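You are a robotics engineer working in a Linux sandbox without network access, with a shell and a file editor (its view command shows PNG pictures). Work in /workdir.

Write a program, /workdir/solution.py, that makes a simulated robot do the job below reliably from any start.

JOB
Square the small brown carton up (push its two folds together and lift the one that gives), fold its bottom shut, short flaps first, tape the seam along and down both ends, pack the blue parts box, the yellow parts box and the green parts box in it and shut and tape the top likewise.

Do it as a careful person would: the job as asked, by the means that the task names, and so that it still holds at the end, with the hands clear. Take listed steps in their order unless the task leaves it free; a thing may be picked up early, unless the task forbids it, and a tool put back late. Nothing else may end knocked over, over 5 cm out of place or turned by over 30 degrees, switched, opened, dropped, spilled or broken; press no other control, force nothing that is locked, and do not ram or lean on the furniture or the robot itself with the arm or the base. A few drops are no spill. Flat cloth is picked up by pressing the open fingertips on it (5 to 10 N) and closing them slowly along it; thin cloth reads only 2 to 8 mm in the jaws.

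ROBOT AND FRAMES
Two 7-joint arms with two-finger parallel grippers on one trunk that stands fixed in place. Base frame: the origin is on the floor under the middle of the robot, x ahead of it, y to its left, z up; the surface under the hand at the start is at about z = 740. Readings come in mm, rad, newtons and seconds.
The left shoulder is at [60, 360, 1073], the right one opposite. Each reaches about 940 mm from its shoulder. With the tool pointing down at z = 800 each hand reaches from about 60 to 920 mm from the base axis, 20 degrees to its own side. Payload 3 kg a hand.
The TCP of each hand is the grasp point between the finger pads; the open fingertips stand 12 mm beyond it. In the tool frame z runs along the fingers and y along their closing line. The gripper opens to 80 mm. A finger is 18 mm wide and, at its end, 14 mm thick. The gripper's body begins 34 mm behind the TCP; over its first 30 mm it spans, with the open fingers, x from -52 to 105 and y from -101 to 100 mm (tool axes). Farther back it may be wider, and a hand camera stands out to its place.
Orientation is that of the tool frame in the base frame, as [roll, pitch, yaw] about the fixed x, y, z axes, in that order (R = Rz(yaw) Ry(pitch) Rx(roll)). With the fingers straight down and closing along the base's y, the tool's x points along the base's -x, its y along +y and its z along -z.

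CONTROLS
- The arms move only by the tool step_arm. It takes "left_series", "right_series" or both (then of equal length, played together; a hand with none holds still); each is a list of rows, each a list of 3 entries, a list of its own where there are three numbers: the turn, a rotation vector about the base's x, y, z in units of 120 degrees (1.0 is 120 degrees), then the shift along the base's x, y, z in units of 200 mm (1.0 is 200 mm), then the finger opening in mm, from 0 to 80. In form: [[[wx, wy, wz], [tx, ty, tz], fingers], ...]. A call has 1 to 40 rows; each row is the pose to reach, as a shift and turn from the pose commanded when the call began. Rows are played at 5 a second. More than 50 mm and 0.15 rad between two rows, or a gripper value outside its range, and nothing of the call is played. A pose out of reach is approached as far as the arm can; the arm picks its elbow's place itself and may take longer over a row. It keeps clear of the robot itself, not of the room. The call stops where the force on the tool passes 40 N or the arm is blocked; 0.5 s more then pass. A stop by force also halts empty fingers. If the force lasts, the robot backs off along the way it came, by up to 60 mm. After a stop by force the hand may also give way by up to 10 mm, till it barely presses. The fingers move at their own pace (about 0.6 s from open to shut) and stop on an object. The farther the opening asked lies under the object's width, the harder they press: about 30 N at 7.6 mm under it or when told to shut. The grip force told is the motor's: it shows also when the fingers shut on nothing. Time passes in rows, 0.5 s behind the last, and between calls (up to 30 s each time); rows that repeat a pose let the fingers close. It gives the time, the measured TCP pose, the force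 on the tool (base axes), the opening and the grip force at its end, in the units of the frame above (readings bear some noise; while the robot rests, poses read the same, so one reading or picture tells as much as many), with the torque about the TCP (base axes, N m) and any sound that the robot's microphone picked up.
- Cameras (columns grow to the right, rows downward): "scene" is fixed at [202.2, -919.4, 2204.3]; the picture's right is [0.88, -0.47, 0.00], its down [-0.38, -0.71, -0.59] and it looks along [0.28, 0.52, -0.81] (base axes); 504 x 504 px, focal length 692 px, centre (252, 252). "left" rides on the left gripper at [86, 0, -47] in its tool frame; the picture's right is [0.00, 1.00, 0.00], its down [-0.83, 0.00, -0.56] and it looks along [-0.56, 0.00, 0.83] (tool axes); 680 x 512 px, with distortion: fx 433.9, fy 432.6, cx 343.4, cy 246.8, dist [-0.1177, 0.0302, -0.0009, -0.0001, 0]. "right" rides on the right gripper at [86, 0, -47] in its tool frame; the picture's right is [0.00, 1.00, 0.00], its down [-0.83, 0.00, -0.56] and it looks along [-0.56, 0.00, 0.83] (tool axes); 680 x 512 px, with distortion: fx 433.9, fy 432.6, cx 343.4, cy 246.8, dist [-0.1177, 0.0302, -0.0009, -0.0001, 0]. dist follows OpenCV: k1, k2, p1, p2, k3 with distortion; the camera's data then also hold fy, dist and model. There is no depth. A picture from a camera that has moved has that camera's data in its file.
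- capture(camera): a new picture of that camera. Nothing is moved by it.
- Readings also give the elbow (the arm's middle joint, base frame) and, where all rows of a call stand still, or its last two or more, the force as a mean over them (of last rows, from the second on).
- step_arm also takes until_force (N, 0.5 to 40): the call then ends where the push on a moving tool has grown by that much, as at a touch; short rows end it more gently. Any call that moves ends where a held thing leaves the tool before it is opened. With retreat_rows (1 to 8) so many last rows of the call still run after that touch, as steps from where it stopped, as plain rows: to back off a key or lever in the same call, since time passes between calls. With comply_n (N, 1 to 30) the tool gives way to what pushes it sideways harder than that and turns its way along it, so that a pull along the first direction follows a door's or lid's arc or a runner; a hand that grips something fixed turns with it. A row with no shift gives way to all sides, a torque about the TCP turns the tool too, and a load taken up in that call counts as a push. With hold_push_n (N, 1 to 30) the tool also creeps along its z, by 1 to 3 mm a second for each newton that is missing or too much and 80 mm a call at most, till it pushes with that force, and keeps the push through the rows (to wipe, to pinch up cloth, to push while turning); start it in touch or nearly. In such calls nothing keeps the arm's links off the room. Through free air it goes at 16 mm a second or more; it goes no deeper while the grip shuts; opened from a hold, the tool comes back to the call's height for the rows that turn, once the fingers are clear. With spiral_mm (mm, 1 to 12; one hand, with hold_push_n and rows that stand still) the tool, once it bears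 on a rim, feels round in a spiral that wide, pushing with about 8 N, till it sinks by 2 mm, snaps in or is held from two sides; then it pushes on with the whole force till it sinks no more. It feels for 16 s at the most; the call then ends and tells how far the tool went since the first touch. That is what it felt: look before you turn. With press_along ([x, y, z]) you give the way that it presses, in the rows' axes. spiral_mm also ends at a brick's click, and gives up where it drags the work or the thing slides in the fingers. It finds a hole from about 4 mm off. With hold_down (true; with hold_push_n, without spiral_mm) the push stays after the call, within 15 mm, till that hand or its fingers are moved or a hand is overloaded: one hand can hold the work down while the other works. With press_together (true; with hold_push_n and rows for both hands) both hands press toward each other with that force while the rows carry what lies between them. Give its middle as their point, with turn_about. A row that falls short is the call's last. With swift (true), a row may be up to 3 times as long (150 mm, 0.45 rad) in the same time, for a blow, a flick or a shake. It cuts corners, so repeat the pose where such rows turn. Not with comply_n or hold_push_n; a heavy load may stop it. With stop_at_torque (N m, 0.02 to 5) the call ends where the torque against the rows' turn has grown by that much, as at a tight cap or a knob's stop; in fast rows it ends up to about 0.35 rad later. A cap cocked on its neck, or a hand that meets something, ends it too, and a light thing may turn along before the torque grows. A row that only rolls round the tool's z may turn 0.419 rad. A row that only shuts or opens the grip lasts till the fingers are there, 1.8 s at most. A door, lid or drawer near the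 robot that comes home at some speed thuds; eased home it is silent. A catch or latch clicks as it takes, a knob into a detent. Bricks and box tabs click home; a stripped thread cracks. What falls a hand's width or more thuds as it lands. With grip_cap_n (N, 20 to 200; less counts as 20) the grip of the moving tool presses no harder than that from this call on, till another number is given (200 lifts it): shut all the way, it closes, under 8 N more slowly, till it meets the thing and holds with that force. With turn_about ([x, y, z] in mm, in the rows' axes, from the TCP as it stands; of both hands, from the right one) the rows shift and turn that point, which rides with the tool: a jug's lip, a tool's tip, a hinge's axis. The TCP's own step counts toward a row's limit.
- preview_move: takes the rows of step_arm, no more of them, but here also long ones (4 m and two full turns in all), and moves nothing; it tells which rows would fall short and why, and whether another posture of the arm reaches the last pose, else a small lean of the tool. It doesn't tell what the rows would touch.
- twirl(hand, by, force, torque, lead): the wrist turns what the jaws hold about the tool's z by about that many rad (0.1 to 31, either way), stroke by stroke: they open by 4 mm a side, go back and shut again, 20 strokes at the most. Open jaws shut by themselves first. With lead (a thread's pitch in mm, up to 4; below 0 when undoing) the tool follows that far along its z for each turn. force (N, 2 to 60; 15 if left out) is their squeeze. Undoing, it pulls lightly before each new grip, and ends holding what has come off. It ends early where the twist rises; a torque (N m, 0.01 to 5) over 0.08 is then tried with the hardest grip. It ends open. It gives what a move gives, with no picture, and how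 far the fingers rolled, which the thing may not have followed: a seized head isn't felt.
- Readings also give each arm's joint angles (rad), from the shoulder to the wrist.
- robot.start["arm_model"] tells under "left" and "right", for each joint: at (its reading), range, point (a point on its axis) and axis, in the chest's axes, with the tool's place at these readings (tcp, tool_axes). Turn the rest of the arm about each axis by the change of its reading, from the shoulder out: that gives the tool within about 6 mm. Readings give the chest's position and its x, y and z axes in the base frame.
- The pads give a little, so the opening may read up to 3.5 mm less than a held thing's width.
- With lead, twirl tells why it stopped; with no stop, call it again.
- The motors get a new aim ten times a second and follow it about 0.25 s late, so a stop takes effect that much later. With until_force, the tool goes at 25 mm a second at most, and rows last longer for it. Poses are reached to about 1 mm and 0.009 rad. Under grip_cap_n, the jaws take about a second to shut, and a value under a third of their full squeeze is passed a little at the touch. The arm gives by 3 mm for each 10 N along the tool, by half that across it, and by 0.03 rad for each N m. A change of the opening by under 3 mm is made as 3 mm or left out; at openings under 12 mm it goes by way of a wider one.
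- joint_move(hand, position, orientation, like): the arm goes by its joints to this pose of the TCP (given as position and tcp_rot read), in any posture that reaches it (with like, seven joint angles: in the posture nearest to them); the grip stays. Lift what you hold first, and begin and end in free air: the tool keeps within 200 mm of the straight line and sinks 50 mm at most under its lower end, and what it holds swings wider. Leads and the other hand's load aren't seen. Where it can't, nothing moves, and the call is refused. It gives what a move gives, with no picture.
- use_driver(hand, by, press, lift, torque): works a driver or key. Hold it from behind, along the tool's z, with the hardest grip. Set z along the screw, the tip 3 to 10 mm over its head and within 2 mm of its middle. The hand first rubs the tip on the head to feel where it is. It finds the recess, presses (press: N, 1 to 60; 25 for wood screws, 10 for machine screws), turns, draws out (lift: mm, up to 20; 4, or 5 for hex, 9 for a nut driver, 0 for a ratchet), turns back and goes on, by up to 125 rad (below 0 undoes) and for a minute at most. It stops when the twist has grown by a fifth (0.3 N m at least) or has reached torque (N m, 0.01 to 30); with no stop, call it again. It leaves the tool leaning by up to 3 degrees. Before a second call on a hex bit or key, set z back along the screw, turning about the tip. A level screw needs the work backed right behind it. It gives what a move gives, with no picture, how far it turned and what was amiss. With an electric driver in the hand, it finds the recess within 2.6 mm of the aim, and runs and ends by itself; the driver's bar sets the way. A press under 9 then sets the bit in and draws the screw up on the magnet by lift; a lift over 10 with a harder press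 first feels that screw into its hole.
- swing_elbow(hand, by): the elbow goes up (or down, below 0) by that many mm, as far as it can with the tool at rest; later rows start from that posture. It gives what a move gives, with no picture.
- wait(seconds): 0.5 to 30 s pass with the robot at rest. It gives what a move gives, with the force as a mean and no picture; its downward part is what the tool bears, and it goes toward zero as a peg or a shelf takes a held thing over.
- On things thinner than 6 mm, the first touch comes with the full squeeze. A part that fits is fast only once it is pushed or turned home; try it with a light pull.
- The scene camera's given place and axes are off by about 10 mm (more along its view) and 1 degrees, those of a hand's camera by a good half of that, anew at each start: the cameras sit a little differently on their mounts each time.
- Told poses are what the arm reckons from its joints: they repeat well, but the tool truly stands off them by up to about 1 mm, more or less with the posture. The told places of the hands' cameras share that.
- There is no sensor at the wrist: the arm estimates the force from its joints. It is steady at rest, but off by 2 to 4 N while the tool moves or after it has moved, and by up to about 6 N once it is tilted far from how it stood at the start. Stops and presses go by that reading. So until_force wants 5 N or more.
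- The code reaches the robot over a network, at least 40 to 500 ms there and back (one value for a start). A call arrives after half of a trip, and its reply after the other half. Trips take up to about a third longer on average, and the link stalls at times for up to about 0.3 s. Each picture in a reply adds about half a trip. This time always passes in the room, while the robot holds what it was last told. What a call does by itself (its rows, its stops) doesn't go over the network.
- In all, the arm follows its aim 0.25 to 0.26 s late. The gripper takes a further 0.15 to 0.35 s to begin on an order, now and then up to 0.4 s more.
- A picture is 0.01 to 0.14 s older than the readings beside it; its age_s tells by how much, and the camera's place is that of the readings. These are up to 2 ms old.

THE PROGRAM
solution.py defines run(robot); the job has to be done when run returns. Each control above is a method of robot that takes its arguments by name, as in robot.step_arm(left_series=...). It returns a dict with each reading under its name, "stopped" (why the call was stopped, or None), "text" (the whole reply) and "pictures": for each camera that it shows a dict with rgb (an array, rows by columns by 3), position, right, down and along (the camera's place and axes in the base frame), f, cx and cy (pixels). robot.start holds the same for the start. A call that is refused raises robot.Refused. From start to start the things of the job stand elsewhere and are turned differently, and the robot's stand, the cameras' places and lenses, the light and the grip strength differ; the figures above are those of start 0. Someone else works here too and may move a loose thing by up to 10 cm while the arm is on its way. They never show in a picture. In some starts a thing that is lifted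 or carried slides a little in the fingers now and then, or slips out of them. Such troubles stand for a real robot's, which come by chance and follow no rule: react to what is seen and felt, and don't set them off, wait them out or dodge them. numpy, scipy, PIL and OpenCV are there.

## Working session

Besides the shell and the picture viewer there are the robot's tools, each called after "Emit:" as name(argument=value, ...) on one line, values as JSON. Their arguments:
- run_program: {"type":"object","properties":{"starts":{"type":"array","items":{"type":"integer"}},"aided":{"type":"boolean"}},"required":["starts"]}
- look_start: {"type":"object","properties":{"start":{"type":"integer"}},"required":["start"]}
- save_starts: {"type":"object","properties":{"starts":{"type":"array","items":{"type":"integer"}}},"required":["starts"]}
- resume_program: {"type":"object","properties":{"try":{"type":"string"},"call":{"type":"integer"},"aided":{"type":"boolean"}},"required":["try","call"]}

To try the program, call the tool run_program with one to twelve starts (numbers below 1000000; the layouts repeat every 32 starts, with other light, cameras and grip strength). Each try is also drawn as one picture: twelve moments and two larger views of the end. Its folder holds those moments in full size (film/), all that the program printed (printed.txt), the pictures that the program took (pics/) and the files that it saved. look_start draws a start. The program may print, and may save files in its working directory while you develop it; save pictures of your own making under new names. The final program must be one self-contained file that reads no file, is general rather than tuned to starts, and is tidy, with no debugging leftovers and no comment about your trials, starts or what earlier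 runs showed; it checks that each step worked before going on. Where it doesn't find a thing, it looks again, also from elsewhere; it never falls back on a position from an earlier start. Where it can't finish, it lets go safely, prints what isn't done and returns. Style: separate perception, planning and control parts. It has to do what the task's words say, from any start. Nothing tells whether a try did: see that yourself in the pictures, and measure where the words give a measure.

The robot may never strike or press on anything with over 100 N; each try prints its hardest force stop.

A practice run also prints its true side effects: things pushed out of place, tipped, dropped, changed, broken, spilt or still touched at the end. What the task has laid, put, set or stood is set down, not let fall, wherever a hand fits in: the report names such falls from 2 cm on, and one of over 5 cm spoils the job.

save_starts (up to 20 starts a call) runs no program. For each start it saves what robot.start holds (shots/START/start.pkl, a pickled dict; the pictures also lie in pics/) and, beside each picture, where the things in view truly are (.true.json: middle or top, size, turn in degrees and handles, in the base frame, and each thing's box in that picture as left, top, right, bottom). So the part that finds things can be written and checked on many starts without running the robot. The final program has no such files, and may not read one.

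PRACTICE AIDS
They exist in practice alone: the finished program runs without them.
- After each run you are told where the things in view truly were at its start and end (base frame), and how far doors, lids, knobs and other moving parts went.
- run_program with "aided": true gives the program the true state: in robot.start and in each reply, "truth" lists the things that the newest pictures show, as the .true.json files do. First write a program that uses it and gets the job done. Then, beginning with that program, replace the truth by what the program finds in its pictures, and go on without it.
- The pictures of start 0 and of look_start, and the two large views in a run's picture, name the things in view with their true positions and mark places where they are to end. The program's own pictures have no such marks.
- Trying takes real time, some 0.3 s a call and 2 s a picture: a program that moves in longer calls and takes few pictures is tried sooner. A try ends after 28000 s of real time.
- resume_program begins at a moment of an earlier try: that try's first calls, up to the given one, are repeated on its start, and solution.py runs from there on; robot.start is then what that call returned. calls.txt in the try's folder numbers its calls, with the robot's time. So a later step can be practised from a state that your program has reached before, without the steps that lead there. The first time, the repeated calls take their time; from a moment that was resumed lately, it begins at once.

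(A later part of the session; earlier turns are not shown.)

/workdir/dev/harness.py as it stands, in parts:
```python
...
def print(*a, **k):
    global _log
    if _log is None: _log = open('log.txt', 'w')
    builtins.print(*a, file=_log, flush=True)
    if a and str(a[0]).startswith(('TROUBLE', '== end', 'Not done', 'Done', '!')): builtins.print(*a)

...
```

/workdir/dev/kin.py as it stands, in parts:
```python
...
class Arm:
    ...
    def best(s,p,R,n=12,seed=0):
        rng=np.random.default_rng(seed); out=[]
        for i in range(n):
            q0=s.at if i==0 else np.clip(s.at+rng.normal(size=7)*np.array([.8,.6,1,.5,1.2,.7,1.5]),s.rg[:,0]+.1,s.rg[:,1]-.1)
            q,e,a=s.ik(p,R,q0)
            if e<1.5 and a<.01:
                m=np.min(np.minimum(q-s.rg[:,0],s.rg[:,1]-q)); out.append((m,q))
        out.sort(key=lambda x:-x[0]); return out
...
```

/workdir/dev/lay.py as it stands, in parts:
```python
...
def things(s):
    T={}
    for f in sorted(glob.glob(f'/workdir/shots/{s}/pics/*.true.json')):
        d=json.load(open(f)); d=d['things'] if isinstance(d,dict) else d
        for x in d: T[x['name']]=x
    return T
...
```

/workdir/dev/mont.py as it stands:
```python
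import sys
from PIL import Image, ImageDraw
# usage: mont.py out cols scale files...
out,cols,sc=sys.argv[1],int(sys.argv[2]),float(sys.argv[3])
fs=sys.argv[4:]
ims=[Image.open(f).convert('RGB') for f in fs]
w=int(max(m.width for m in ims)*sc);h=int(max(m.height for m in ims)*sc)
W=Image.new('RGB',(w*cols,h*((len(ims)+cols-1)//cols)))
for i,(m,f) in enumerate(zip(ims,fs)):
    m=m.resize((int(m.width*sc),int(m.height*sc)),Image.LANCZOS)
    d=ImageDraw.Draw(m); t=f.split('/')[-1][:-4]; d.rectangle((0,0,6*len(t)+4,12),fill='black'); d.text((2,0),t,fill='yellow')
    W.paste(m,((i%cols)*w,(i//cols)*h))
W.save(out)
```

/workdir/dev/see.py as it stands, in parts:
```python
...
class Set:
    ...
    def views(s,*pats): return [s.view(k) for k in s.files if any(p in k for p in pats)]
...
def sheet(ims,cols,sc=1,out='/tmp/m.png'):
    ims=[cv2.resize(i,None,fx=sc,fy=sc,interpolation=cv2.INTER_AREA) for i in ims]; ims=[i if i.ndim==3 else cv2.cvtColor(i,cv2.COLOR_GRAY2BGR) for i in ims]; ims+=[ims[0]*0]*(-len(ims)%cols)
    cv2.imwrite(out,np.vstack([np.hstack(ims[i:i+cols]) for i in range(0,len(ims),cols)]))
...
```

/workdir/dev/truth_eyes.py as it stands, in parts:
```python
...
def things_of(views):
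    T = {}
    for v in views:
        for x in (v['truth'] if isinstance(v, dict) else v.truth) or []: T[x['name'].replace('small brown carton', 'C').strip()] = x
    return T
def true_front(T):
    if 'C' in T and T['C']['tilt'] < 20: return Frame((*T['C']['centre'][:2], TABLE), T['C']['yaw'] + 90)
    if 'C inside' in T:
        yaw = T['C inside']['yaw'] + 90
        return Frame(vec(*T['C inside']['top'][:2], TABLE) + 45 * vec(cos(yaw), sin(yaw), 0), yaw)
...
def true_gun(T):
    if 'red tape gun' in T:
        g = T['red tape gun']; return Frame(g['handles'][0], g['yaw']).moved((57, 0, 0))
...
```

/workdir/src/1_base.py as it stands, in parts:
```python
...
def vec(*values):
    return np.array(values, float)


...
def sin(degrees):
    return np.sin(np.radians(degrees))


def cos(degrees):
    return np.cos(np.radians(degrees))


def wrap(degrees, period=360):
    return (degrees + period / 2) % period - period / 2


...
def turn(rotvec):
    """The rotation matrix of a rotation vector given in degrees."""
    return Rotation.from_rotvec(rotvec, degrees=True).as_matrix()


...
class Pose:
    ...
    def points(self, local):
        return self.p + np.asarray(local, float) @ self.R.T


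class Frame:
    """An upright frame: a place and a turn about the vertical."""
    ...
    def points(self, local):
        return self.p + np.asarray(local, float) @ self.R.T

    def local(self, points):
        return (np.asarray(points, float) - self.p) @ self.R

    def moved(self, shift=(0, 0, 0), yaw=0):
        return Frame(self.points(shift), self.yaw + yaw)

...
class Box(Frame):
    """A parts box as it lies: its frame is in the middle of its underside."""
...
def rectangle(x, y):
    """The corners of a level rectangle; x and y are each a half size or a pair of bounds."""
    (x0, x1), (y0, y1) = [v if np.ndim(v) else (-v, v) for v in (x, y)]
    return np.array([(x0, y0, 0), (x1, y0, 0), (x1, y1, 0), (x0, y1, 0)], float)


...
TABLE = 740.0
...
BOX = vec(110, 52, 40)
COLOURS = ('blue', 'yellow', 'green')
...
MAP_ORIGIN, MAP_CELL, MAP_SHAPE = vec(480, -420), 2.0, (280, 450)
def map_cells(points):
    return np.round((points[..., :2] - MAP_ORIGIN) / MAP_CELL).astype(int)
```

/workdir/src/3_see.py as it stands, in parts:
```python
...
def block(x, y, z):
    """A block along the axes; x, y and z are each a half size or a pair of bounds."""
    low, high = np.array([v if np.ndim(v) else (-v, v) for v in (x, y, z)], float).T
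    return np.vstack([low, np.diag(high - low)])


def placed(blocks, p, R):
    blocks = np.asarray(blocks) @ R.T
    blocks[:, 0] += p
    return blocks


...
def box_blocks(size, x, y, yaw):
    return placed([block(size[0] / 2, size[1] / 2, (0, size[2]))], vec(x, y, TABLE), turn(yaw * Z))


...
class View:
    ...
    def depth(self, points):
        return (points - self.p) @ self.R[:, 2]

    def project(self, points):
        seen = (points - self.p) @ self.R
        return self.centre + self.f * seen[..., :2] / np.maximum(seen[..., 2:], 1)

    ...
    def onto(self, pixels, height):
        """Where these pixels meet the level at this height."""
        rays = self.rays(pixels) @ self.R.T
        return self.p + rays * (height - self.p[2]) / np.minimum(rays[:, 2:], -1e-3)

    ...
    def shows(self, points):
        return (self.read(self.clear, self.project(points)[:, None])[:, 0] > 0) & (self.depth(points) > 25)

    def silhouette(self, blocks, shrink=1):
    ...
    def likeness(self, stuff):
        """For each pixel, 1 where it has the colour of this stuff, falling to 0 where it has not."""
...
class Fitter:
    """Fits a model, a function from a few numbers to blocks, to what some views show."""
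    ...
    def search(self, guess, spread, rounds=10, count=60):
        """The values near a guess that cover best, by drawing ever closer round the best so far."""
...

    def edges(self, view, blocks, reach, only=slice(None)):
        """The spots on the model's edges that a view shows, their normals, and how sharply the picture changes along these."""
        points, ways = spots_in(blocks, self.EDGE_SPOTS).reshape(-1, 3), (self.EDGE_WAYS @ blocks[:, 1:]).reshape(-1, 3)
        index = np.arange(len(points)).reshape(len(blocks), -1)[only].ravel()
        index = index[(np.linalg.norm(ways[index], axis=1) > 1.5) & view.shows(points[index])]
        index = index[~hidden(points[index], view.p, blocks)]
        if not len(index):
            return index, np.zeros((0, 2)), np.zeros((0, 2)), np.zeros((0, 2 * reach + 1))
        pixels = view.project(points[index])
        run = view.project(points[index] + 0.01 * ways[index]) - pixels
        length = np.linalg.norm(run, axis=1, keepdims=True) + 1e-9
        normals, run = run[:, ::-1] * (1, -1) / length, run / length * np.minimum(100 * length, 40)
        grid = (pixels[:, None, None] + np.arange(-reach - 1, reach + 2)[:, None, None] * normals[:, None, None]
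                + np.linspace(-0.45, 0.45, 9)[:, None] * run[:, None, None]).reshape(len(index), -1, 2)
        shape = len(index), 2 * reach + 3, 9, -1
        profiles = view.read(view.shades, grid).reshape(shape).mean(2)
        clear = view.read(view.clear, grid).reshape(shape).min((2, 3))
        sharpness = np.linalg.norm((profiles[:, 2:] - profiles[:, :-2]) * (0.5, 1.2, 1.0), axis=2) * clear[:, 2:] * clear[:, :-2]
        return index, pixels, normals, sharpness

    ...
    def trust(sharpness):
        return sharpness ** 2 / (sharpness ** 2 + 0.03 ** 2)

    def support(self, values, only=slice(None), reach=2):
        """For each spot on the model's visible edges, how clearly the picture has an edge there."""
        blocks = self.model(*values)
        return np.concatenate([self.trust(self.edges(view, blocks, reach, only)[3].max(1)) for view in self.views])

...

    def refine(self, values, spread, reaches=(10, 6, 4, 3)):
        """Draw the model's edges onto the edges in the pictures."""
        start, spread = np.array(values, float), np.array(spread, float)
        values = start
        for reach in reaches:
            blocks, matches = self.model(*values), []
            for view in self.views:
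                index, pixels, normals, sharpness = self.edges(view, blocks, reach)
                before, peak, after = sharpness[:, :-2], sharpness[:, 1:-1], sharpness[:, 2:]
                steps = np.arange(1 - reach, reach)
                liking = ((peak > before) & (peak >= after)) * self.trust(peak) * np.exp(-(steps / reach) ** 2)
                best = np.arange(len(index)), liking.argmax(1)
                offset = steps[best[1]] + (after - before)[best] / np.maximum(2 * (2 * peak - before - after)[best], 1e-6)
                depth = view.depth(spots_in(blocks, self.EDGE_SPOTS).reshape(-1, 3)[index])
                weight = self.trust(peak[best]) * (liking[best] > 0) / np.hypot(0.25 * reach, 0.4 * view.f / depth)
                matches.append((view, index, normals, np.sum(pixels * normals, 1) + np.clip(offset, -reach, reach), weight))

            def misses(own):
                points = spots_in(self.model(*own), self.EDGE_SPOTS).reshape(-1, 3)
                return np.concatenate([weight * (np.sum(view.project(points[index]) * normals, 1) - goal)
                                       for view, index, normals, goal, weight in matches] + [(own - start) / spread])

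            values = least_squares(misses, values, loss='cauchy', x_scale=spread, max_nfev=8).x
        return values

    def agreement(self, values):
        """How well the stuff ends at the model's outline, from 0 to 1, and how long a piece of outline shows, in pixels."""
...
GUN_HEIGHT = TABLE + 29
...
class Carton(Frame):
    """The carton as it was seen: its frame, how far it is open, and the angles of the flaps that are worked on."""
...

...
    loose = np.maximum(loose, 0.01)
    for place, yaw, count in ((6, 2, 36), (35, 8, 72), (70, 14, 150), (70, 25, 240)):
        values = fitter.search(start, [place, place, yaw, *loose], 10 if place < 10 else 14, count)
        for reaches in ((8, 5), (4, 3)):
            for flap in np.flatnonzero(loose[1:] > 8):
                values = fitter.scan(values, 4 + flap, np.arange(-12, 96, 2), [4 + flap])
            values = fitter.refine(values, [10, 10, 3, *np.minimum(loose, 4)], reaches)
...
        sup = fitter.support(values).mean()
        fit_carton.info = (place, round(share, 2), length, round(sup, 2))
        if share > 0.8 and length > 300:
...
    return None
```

View /tmp/m.png

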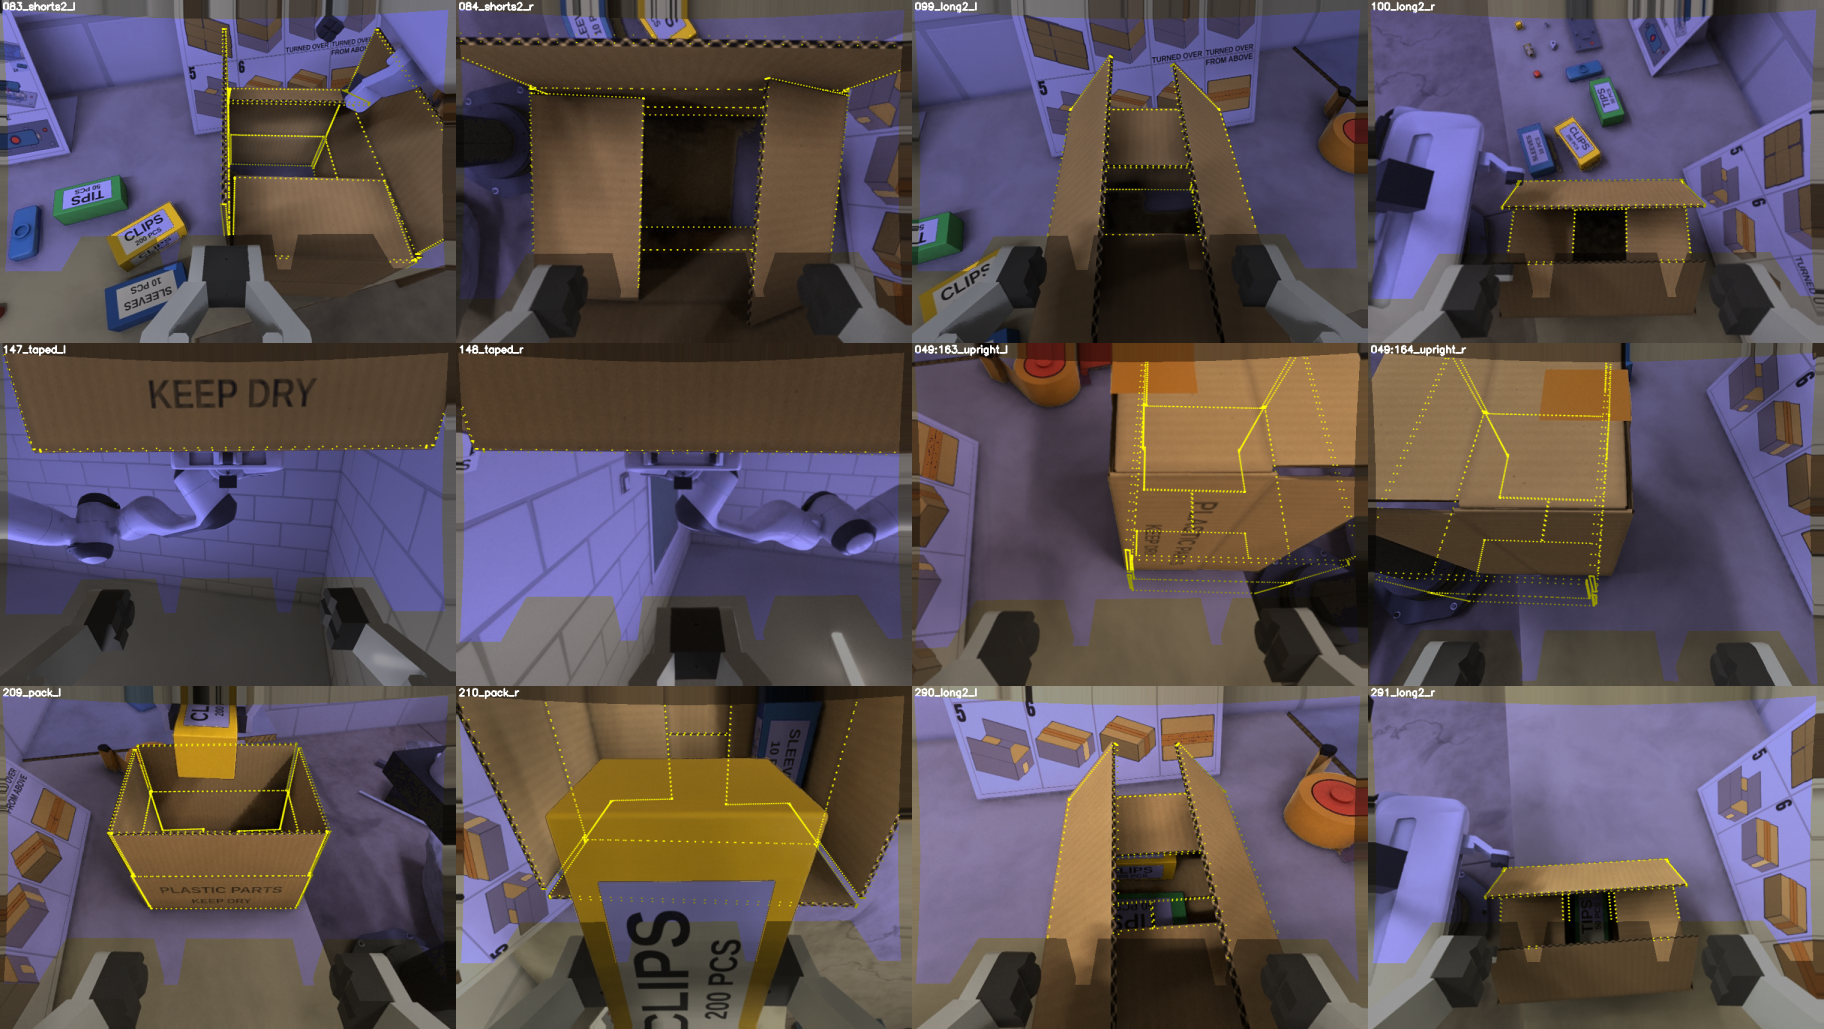

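```bash
cd /workdir; python3 - <<'E'
s=open('src/3_see.py').read()
a=s.index("    def support(self"); b=s.index("    def refine(self")
s=s[:a]+'''    def support(self, values, reach=1):
        """For each spot on the model's visible edges, how clearly the picture has an edge there."""
        blocks = self.model(*values)
        return np.concatenate([self.trust(self.edges(view, blocks, reach)[3].max(1)) for view in self.views] + [[0.0]])

    def merit(self, values, reach=1):
        return np.sum(self.support(values, reach) - 0.4)

    def scan(self, values, which, choices):
        """The values with one of them set to the choice that the edges bear out best."""
        tries = [values] + [np.where(np.arange(len(values)) == which, choice, values) for choice in choices]
        return max(tries, key=lambda own: self.merit(own, 3))

    def polish(self, values, spread, tries):
        """Refine from several starts close by, since the two edges of a thin panel are easily taken for each other."""
        starts = [values + 0.4 * np.array(spread) * self.dice.normal(size=len(values)) * (k > 0) for k in range(tries)]
        return max((self.refine(start, spread, (6, 3, 3)) for start in starts), key=self.merit)

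'''+s[b:]
s=s.replace("def edges(self, view, blocks, reach, only=slice(None)):","def edges(self, view, blocks, reach):")
s=s.replace("""        index = np.arange(len(points)).reshape(len(blocks), -1)[only].ravel()
        index = index[(np.linalg.norm(ways[index], axis=1) > 1.5) & view.shows(points[index])]
""","""        index = np.flatnonzero((np.linalg.norm(ways, axis=1) > 1.5) & view.shows(points))
""").replace("def refine(self, values, spread, reaches=(10, 6, 4, 3)):","def refine(self, values, spread, reaches):")
a=s.index("def fit_carton(")
s=s[:a]+'''def fit_carton(views, guess, loose):
    """The carton near a guess, or None. `loose` tells how unsure the opening and the flaps' angles are."""
    fitter, start = Fitter(guess.blocks, views, 'card', 4, solid=-1), vec(*guess.p[:2], guess.yaw, guess.opening, *guess.flaps)
    loose, found = np.maximum(loose, 0.01), []
    spread = vec(6, 6, 2, *np.minimum(loose, 4))
    for place, yaw, count in ((8, 3, 48), (35, 8, 90), (70, 14, 150), (70, 25, 240)):
        values = fitter.refine(fitter.search(start, [place, place, yaw, *loose], 14, count), spread, (10, 6))
        for flap in 4 + np.flatnonzero(loose[1:] > 5):
            choices = np.arange(-12, 95, 3.0)
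            values = fitter.scan(values, flap, choices[np.abs(choices - start[flap]) < 2.5 * loose[flap - 3]])
        values = fitter.polish(values, spread, 5)
        share, length = fitter.agreement(values)
        if length > 350:
            found.append((share + fitter.support(values, 2).mean(), share, values))
        if found and max(entry[0] for entry in found) > (1.5 if guess.opening < 10 else 1.68):
            break
    score, share, values = max(found, key=lambda entry: entry[0], default=(0, 0, None))
    fit_carton.info = (place, round(float(share), 2), int(length), round(float(score - share), 2))
    return Carton((*values[:2], guess.p[2]), values[2], values[3], values[4:]) if share > 0.75 and score > 1.4 else None


def patches(views, stuff, height, least):
    """Where on the table the views show patches of a stuff, taken to lie at this height and to cover `least` mm²."""
    spots = []
    for view in views:
        mask = cv2.morphologyEx((view.likeness(stuff) > 0.5) * view.clear, cv2.MORPH_CLOSE, np.ones((15, 15), np.uint8))
        _, _, stats, middles = cv2.connectedComponentsWithStats(mask)
        places = view.onto(middles[1:], height)
        areas = stats[1:, cv2.CC_STAT_AREA] * (view.depth(places) / view.f) ** 2
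        spots += [(area, place) for area, place in zip(areas, places) if area > least and 470 < place[0] < 1010 and abs(place[1]) < 900]
    kept = []
    for _, place in sorted(spots, key=lambda spot: -spot[0]):
        if all(np.linalg.norm(place - other) > 35 for other in kept):
            kept.append(place)
    return kept[:8]


def best_views(views, place, count):
    """The views that have a place nearest to their middle."""
    near = [view for view in views if view.shows(place + 30 * np.array([X, -X, Y, -Y])).any()]
    return sorted(near, key=lambda view: np.linalg.norm(view.project(place) - view.centre + (0, 50)))[:count]


BOX_LIES = (BOX, BOX[[0, 2, 1]], BOX[[1, 2, 0]])


def fit_box(views, colour, guess=None):
    """The parts box of this colour, on its base, side or end, or None. It is sought first where it is guessed."""
    starts = [(guess.p, guess.yaw, guess.size)] if guess else []
    starts += [(place, None, size) for size in BOX_LIES for place in patches(views, colour, TABLE + 0.75 * size[2], 700)]
    found = []
    for place, yaw, size in starts:
        fitter = Fitter(lambda *values: box_blocks(size, *values), best_views(views, vec(*place[:2], TABLE + 30), 4), colour, 2)
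        if not fitter.views:
            continue
        rough = [fitter.search((*place[:2], yaw), (5, 5, 4), 6, 30)] if yaw is not None else [
            fitter.search((*place[:2], turned), (14, 14, 20), 7, 30) for turned in (0, 60, 120)]
        values = fitter.polish(max(rough, key=fitter.cover), (4, 4, 3), 2)
        share, length = fitter.agreement(values)
        if length > 150:
            found.append((share + fitter.support(values, 2).mean(), share, Box((*values[:2], TABLE), values[2], size)))
            if found[-1][0] > 1.72:
                break
    score, share, box = max(found, key=lambda entry: entry[0], default=(0, 0, None))
    fit_box.info = (len(found), round(float(share), 2), round(float(score - share), 2))
    return box if share > 0.7 and score > 1.5 else None


def fit_gun(views, guess=None):
    """The frame of the tape gun that lies on its side, at the place to grip it; or None."""
    starts = [(*guess.p[:2], guess.yaw)] if guess else []
    starts += [(*(place - off * vec(cos(yaw), sin(yaw), 0))[:2], yaw) for place in patches(views, 'red', TABLE + 48, 1500)
               for yaw in (0, 60, -60, 180) for off in (-50, 75)]
    found = []
    for start in starts:
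        near = best_views(views, vec(*start[:2], GUN_HEIGHT), 4)
        if near:
            values = Fitter(gun_blocks, near, 'red', 4).search(start, (20, 20, 12), 9, 48)
            fitter = Fitter(gun_blocks, near, 'red', 2)
            values = fitter.search(values, (2, 2, 1), 8, 36)
            found.append((*fitter.agreement(values), values))
            if found[-1][0] > 0.9 and found[-1][1] > 450:
                break
    share, _, values = max([entry for entry in found if entry[1] > 450], key=lambda entry: entry[0], default=(0, 0, None))
    fit_gun.info = (len(found), round(float(share), 2), int(_))
    return Frame((*values[:2], GUN_HEIGHT), wrap(values[2])) if share > 0.8 else None


def map_clutter(views, known):
    """Which cells of the map are not bare table, leaving out the things whose blocks are known."""
    cells = np.dstack([*(MAP_ORIGIN[:, None, None] + MAP_CELL * np.indices(MAP_SHAPE)), np.full(MAP_SHAPE, TABLE)])
    seen, bare, behind = np.zeros((3, *MAP_SHAPE), np.float32)
    for view in views:
        tint, light = cv2.GaussianBlur(view.tint(), None, 1.5), view.shades[..., 0]
        plain = (np.abs(tint) < (0.06, 0.085)).all(2) & (np.abs(light - cv2.GaussianBlur(light, None, 4)) < 0.06)
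        covered = cv2.dilate(view.silhouette(known), np.ones((11, 11), np.uint8))
        read = lambda mask: view.read(mask.astype(np.float32), view.project(cells)) > 0.5
        shown = read(view.clear) & (view.depth(cells) > 50) & (view.depth(cells) < 650)
        seen += shown & ~read(covered)
        bare += shown & ~read(covered) & read(plain)
        behind += shown & read(covered)
    taken = np.where(seen > 0, bare < 0.34 * seen, behind == 0).astype(np.uint8)
    taken = cv2.morphologyEx(taken, cv2.MORPH_CLOSE, np.ones((3, 3), np.uint8))
    return cv2.morphologyEx(taken, cv2.MORPH_OPEN, np.ones((3, 3), np.uint8)) > 0
'''
open('src/3_see.py','w').write(s)
E
cat > dev/test_things.py <<'E'
exec(open('/workdir/dev/see.py').read())
ims=[]
for r in sys.argv[1].split(','):
    S=Set(*r.split('+')); vs=[v for v in S.views('survey') if ':' not in v.name]; T=things_of(vs); t=time.time(); known=[]
    f=true_front(T); c=fit_carton(best_views(vs,vec(700,-280,750),4),Carton((700,-200,TABLE),0,2),[0]*5); known.append(c.blocks())
    out=[r[:11],'flat',f.local(c.p)[:2],round(c.yaw-f.yaw,1),fit_carton.info]
    for k in COLOURS:
        b=fit_box(vs,k); tb=T[k+' parts box']; out+=[k[0],None if b is None else np.r_[b.p[:2]-tb['centre'][:2],wrap(b.yaw-tb['yaw'],180)],fit_box.info]
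        if b: known.append(box_blocks(b.size,*b.p[:2],b.yaw))
    g=fit_gun(vs); tg=true_gun(T); out+=['gun',None if g is None else np.r_[tg.local(g.p)[:2],g.yaw-tg.yaw],fit_gun.info]
    print(*out,round(time.time()-t,1))
    m=map_clutter(vs,np.concatenate(known)); im=cv2.cvtColor((255-150*m).astype(np.uint8),cv2.COLOR_GRAY2BGR)
    for n,x in T.items():
        if 'size' in x and 'centre' in x and n[0]!='C': cv2.polylines(im,[map_cells(Frame(x['centre'],x.get('yaw',0)).points(rectangle(x['size'][0]/2,x['size'][1]/2)))[:,::-1].astype(np.int32)],True,(0,0,255))
    ims.append(im[::-1,::-1].copy())
    if len(sys.argv)>2:
        prev={}; E=[]
        for v in S.views('boxes'):
            T=things_of([v])
            for k in COLOURS:
                tb=T.get(k+' parts box')
                if not tb or not v.shows(np.array([tb['centre']],float))[0]: continue
                b=fit_box([v],k,Box((*(tb['centre'][:2]+np.random.normal(0,3,2)),TABLE),tb['yaw']+2,BOX))
                e=None if b is None else np.r_[b.p[:2]-tb['centre'][:2],wrap(b.yaw-tb['yaw'],180)]
                if e is None or abs(e).max()>2 or b.size is not BOX: print('  ',v.name,k,e,fit_box.info,v.project(np.array(tb['centre'],float)).round(),tb['centre'])
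                else: E.append([*e,*fit_box.info[1:]])
        print('  boxes',len(E),np.mean(E,0).round(2).tolist(),np.std(E,0).round(2).tolist())
        for v in S.views('_gun'):
            tg=true_gun(things_of([v])); g=fit_gun([v],tg.moved((3,3,0),2)); print('  ',v.name,None if g is None else np.r_[tg.local(g.p)[:2],g.yaw-tg.yaw],fit_gun.info)
sheet(ims,3,1.3)
E
python3 dev/test_things.py 046+055,057_start33,057_start38,058_start41,058_start45,058_start57 x
```

```text
046+055 flat [-1.1 -0.5] -0.1 (35, 0.99, 5064, 0.79) b [-1.1  1.1  1.3] (1, 0.89, 0.93) y [-0.1 -0.5 -0.6] (1, 0.91, 0.99) g [0.1 0.9 0.3] (1, 0.98, 0.98) gun [4.1 0.9 1.4] (24, 0.87, 2588) 10.5
   035_boxes_l green None (3, 0.58, 0.87) [388. 411.] [815.0, 119.0, 760.0]
   039_boxes_l green None (4, 0.68, 0.97) [384. 301.] [625.0, 160.0, 760.0]
   055:185_boxes_r blue [ 2.  -0.1  1.3] (1, 0.86, 0.94) [386. 351.] [740.0, -6.0, 760.0]
   055:249_boxes_r green [2.3 0.8 0.2] (3, 0.76, 0.9) [386. 353.] [625.0, 160.0, 760.0]
  boxes 22 [0.5, 0.31, 0.16, 0.9, 0.95] [0.87, 0.77, 0.48, 0.08, 0.03]
   055:302_gun_r [ 2.7 -0.5  1. ] (1, 0.97, 898)
   055:329_gun_r [ 3.2 -0.2  1.1] (1, 0.98, 898)
057_start33 flat [-0.4 -0.2] -0.1 (8, 1.0, 5020, 0.77) b [ 0.1 -1.1 -0.3] (1, 0.92, 0.97) y [-0.4 -0.5 -0.2] (1, 0.91, 0.99) g [ 0.7 -0.2  0.2] (1, 0.98, 0.94) gun [1.3 2.3 0.9] (16, 0.88, 2476) 6.8
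   157_boxes_r blue None (3, 0.53, 0.68) [379. 324.] [613.0, 119.0, 760.0]
   181_boxes_l blue None (0, 0.0, 0.0) [ 54. 453.] [584.0, -175.0, 767.0]
   197_boxes_r yellow None (3, 0.6, 0.73) [375. 324.] [740.0, -6.0, 760.0]
   231_boxes_l yellow None (0, 0.0, 0.0) [711. 328.] [761.0, -207.0, 767.0]
   236_boxes_r green None (3, 0.56, 0.77) [370. 327.] [739.0, -6.0, 760.0]
  boxes 16 [-0.33, -0.32, -0.39, 0.9, 0.95] [0.45, 0.86, 0.55, 0.08, 0.03]
   108_gun_r [0.7 2.2 1. ] (1, 0.93, 862)
   135_gun_r [1.3 1.4 0.5] (1, 0.9, 862)
   290_gun_r [-0.2  1.1  0.4] (1, 0.97, 848)
   317_gun_r [1.4 1.6 0.5] (1, 0.95, 860)
057_start38 flat [2.4 0.2] 0.0 (35, 1.0, 4244, 0.75) b [ 1.3  1.4 -0. ] (1, 0.91, 0.99) y [1.8 1.2 0.1] (1, 0.9, 0.99) g [2.1 1.8 0.4] (1, 0.9, 0.96) gun [4.5 0.4 0.6] (24, 0.9, 2316) 10.4
   149_boxes_l yellow [ 2.6 -0.1  0.5] (1, 0.93, 0.93) [437. 409.] [730.0, 140.0, 760.0]
   149_boxes_l green [ 3.7  0.9 -0.2] (1, 1.0, 0.9) [693. 370.] [811.0, 271.0, 760.0]
   163_boxes_r blue [ 2.1 -0.1 -0.5] (1, 0.92, 0.97) [378. 183.] [740.0, -6.0, 760.0]
   165_boxes_r blue [2.2 0.5 0.4] (1, 0.84, 0.92) [384. 295.] [740.0, -6.0, 760.0]
   202_boxes_r yellow [ 2.2 -0.1 -0.5] (1, 0.99, 0.97) [380. 180.] [741.0, -6.0, 760.0]
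   237_boxes_l yellow None (0, 0.0, 0.0) [732. 338.] [762.0, -206.0, 767.0]
   241_boxes_r green [ 2.3  0.  -0.1] (1, 0.87, 0.96) [380. 183.] [740.0, -7.0, 760.0]
   243_boxes_r green [2.1 0.5 1. ] (1, 0.83, 0.92) [382. 294.] [740.0, -7.0, 760.0]
  boxes 15 [1.15, 0.91, -0.02, 0.96, 0.95] [0.4, 0.44, 0.34, 0.08, 0.03]
   100_gun_r [2.8 0.  1. ] (1, 0.96, 836)
   127_gun_r [ 3.9 -0.2  1.1] (1, 0.97, 826)
   296_gun_r [3.8 0.2 1. ] (1, 0.98, 830)
   323_gun_r [ 3.  -0.2  1.1] (1, 0.97, 840)
058_start41 flat [-0.2  0.1] 0.2 (35, 0.98, 5440, 0.7) b [-0.3  0.7 -0.3] (1, 0.92, 0.98) y [-0.4 -0.1 -1.1] (1, 0.87, 0.97) g [-1.5  0.6  0.1] (1, 0.77, 0.98) gun [1.6 1.2 1.5] (16, 0.83, 958) 6.7
   032_boxes_l blue None (4, 0.69, 0.95) [194. 278.] [655.0, -23.0, 760.0]
   045_boxes_r yellow None (3, 0.54, 0.94) [386. 326.] [774.0, -102.0, 760.0]
  boxes 16 [-0.81, 0.39, -0.11, 0.93, 0.94] [0.31, 0.59, 0.48, 0.07, 0.05]
058_start45 flat [ 1.6 -1.2] -0.2 (8, 0.99, 5372, 0.7) b [ 0.7  0.9 -1.2] (24, 0.73, 0.97) y [ 1.6 -0.8  0.1] (1, 0.94, 0.97) g [ 1.6 -0.9  0.4] (1, 0.88, 0.97) gun [5.9 0.2 0.1] (16, 0.87, 530) 10.3
  boxes 0 nan nan
058_start57 flat [ 0.2 -1. ] 0.2 (35, 1.0, 5392, 0.73) b [ 0.6 -0.9 -0.6] (1, 0.89, 0.98) y [ 0.6 -1.1 -0.5] (1, 0.88, 0.99) g [ 0.9 -1.3  0.2] (1, 1.0, 0.97) gun [2.1 0.5 0. ] (1, 0.92, 922) 3.6
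  boxes 0 nan nan
   106_gun_r [ 2.3 -0.2  0.4] (1, 0.96, 840)
   108_gunclose_r [ 2.1 -0.9 -0.5] (1, 0.97, 810)
   135_gun_r [1.2 0.5 0.9] (1, 0.95, 840)
numpy/_core/fromnumeric.py:3860: RuntimeWarning: Mean of empty slice.
  return _methods._mean(a, axis=axis, dtype=dtype,
numpy/_core/_methods.py:144: RuntimeWarning: invalid value encountered in scalar divide
  ret = ret.dtype.type(ret / rcount)
numpy/_core/_methods.py:222: RuntimeWarning: Degrees of freedom <= 0 for slice
  ret = _var(a, axis=axis, dtype=dtype, out=out, ddof=ddof,
numpy/_core/_methods.py:180: RuntimeWarning: invalid value encountered in divide
  arrmean = um.true_divide(arrmean, div, out=arrmean,
numpy/_core/_methods.py:214: RuntimeWarning: invalid value encountered in scalar divide
  ret = ret.dtype.type(ret / rcount)
```

View /tmp/m.png

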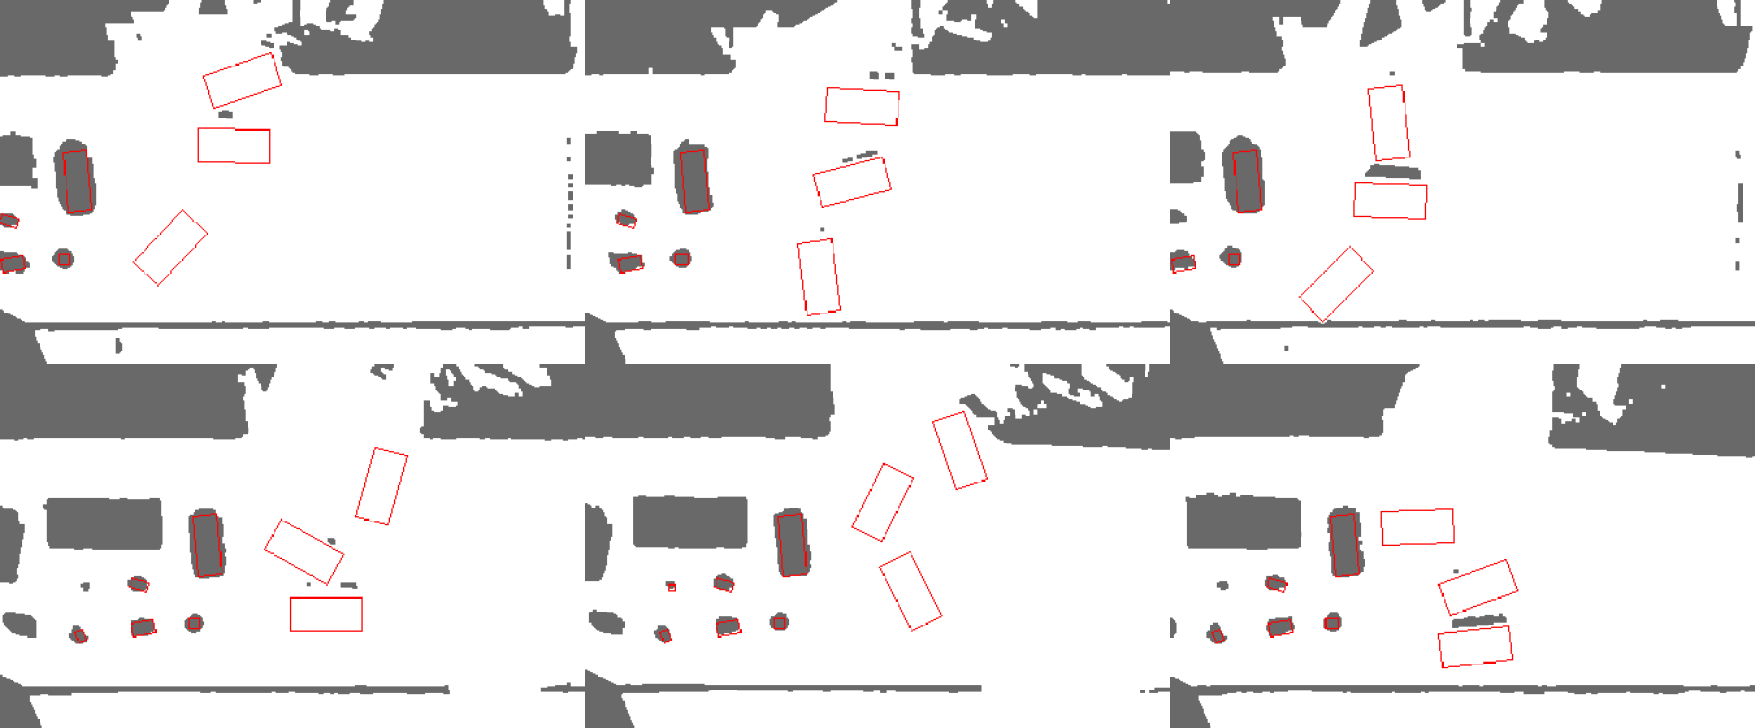

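```bash
cd /workdir; tail -7 runs/058_start41/log.txt | cut -c1-200; tail -4 runs/058_start41/calls.txt | cut -c1-200; python3 - <<'E'
exec(open('/workdir/dev/see.py').read())
S=Set('058_start41'); T=things_of(S.views('survey')); print(T['red tape gun']); f=Frame((660,-314,740),12); g=true_gun(T); print(f.local(g.points([(73,25,0),(8,0,0),(-117,0,0)])))
from lay import things
for i in range(32):
    T=things(i); c=T['small brown carton']; f=Frame((*c['centre'][:2],740),c['yaw']+90); g=T.get('red tape gun')
    print(i,c['centre'][:2],c['yaw']+90,g and (f.local(true_gun(T).points((73,25,0)))[:2].round().tolist(),g['yaw']) if g and 'handles' in g else '',end=' | ')
E
python3 dev/mont.py /tmp/m.png 3 0.8 runs/058_start41/v06*_flat*_r.png runs/058_start41/v07*_flat*r.png $(ls runs/058_start41/film/*.png | tail -1) 2>&1 | tail -1; ls runs/058_start41/*flat*.png
```

```text
   SEE flat [ 676. -310.  740.] 11.0 lw=2
   SEE flat [ 660. -314.  740.] 12.0 lw=2
== square @64 t=108 [ 0.1 -0.4 -0.1  2.5 -0.1  1.1 -0.4] [-0.2  0.3  0.2  1.9 -0.   1.  -0.2]
   SEE flat [ 660. -314.  740.] 12.0 lw=2 rw=2
TROUBLE a move was halted (stopped in row 3 (right hand): the force on the tool passed its limit at 49 N (the readings are from after the stop); the commanded pose is now the measured one)
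[71] at | l lag[0. 0. 0.] F[-0.1 -1.2  0.4] g12.2 | r lag[0. 0. 0.] F[2.1 2.8 2.8] g30.3
{'left': array([ 622.3, -182.2,  766.3]), 'right': array([ 742.4, -618.2,  801.3])}
69 115.3 s capture
70 115.7 s capture
71 117.1 s step_arm
72 117.3 s capture
{'name': 'red tape gun', 'centre': [742.0, -679.0, 769.0], 'size': [307.0, 125.0, 58.0], 'yaw': 25.0, 'tilt': 0, 'foot_top_z': [740.0, 798.0], 'handles': [[665.0, -734.0, 769.0]]}
[[  38.6 -358.3   29. ]
 [ -19.1 -397.2   29. ]
 [-140.9 -425.4   29. ]]
0 [730.0, -100.0] 0.0  | 1 [708.0, -159.0] 6.0  | 2 [730.0, -100.0] 0.0  | 3 [657.0, -165.0] 6.0  | 4 [730.0, -100.0] 0.0  | 5 [717.0, -142.0] -10.0  | 6 [730.0, -100.0] 0.0  | 7 [730.0, -200.0] 0.0  | 8 [737.0, -171.0] -11.0  | 9 [676.0, -310.0] 11.0  | 10 [730.0, -100.0] 0.0  | 11 [667.0, -208.0] 11.0  | 12 [730.0, -150.0] 0.0  | 13 [672.0, -248.0] 2.0  | 14 [730.0, -250.0] 0.0  | 15 [730.0, -100.0] 0.0  | 16 [730.0, -250.0] 0.0  | 17 [740.0, -118.0] -9.0  | 18 [730.0, -150.0] 0.0  | 19 [730.0, -300.0] 0.0  | 20 [730.0, -200.0] 0.0  | 21 [734.0, -164.0] -15.0  | 22 [730.0, -200.0] 0.0  | 23 [748.0, -238.0] -6.0  | 24 [730.0, -200.0] 0.0  | 25 [725.0, -290.0] 1.0  | 26 [688.0, -115.0] -6.0  | 27 [682.0, -214.0] -8.0  | 28 [670.0, -288.0] 4.0  | 29 [730.0, -150.0] 0.0  | 30 [713.0, -246.0] -11.0  | 31 [686.0, -208.0] 1.0  | runs/058_start41/v057_flat_r.png
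runs/058_start41/v059_flatclose_r.png
runs/058_start41/v064_flat_r.png
runs/058_start41/v066_flat_l.png
runs/058_start41/v067_flat_r.png
runs/058_start41/v069_flatclose_l.png
runs/058_start41/v070_flatclose_r.png
```

```bash
cd /workdir; cp -r src /tmp/src_ctx5; cp -r src dev/src_ctx5; cat > /tmp/t.py <<'E'
exec(open('/workdir/dev/see.py').read())
import __main__ as M
R=[]
for r in ('046+055','057_start33','057_start38','058_start41','058_start57'):
    S=Set(*r.split('+')); vs=[v for v in S.views('survey_r','_gun') if ':' not in v.name or '302' in v.name]; g=true_gun(things_of(vs[:6])); vs=best_views(vs,g.p,6)
    def model(x0,x1,w,h,cx,cy,rad,top,dy):
        return placed(np.concatenate([[block((x0,x1),(dy-w,dy+w),h)]]+[placed([block(rad,rad*.268,(top-2,top))],vec(cx,cy,0),turn(30*k*Z)) for k in range(6)]),g.p,g.R)
    F=Fitter(model,vs,'red',2); x=F.search((-117,8,10,16,73,25,36,24,0),(2,2,1,1,2,2,1,1,1),25,60); print(x); R.append(x)
print(np.mean(R,0))
E
python3 /tmp/t.py
```

```text
[-113.1   13.3    9.    13.9   74.7   26.    34.7   24.9   -0.7]
[-114.9   14.6    9.8   12.5   75.8   27.9   34.8   24.     1.1]
[-112.1   15.3    9.8   13.1   76.1   26.2   34.9   25.7   -0.6]
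[-115.2   10.3    8.    13.9   73.2   26.7   33.5   23.3    1.4]
[-113.9   11.8    9.9   14.3   74.8   26.    34.8   23.3   -0.3]
[-113.8   13.     9.3   13.5   74.9   26.6   34.5   24.2    0.2]
```

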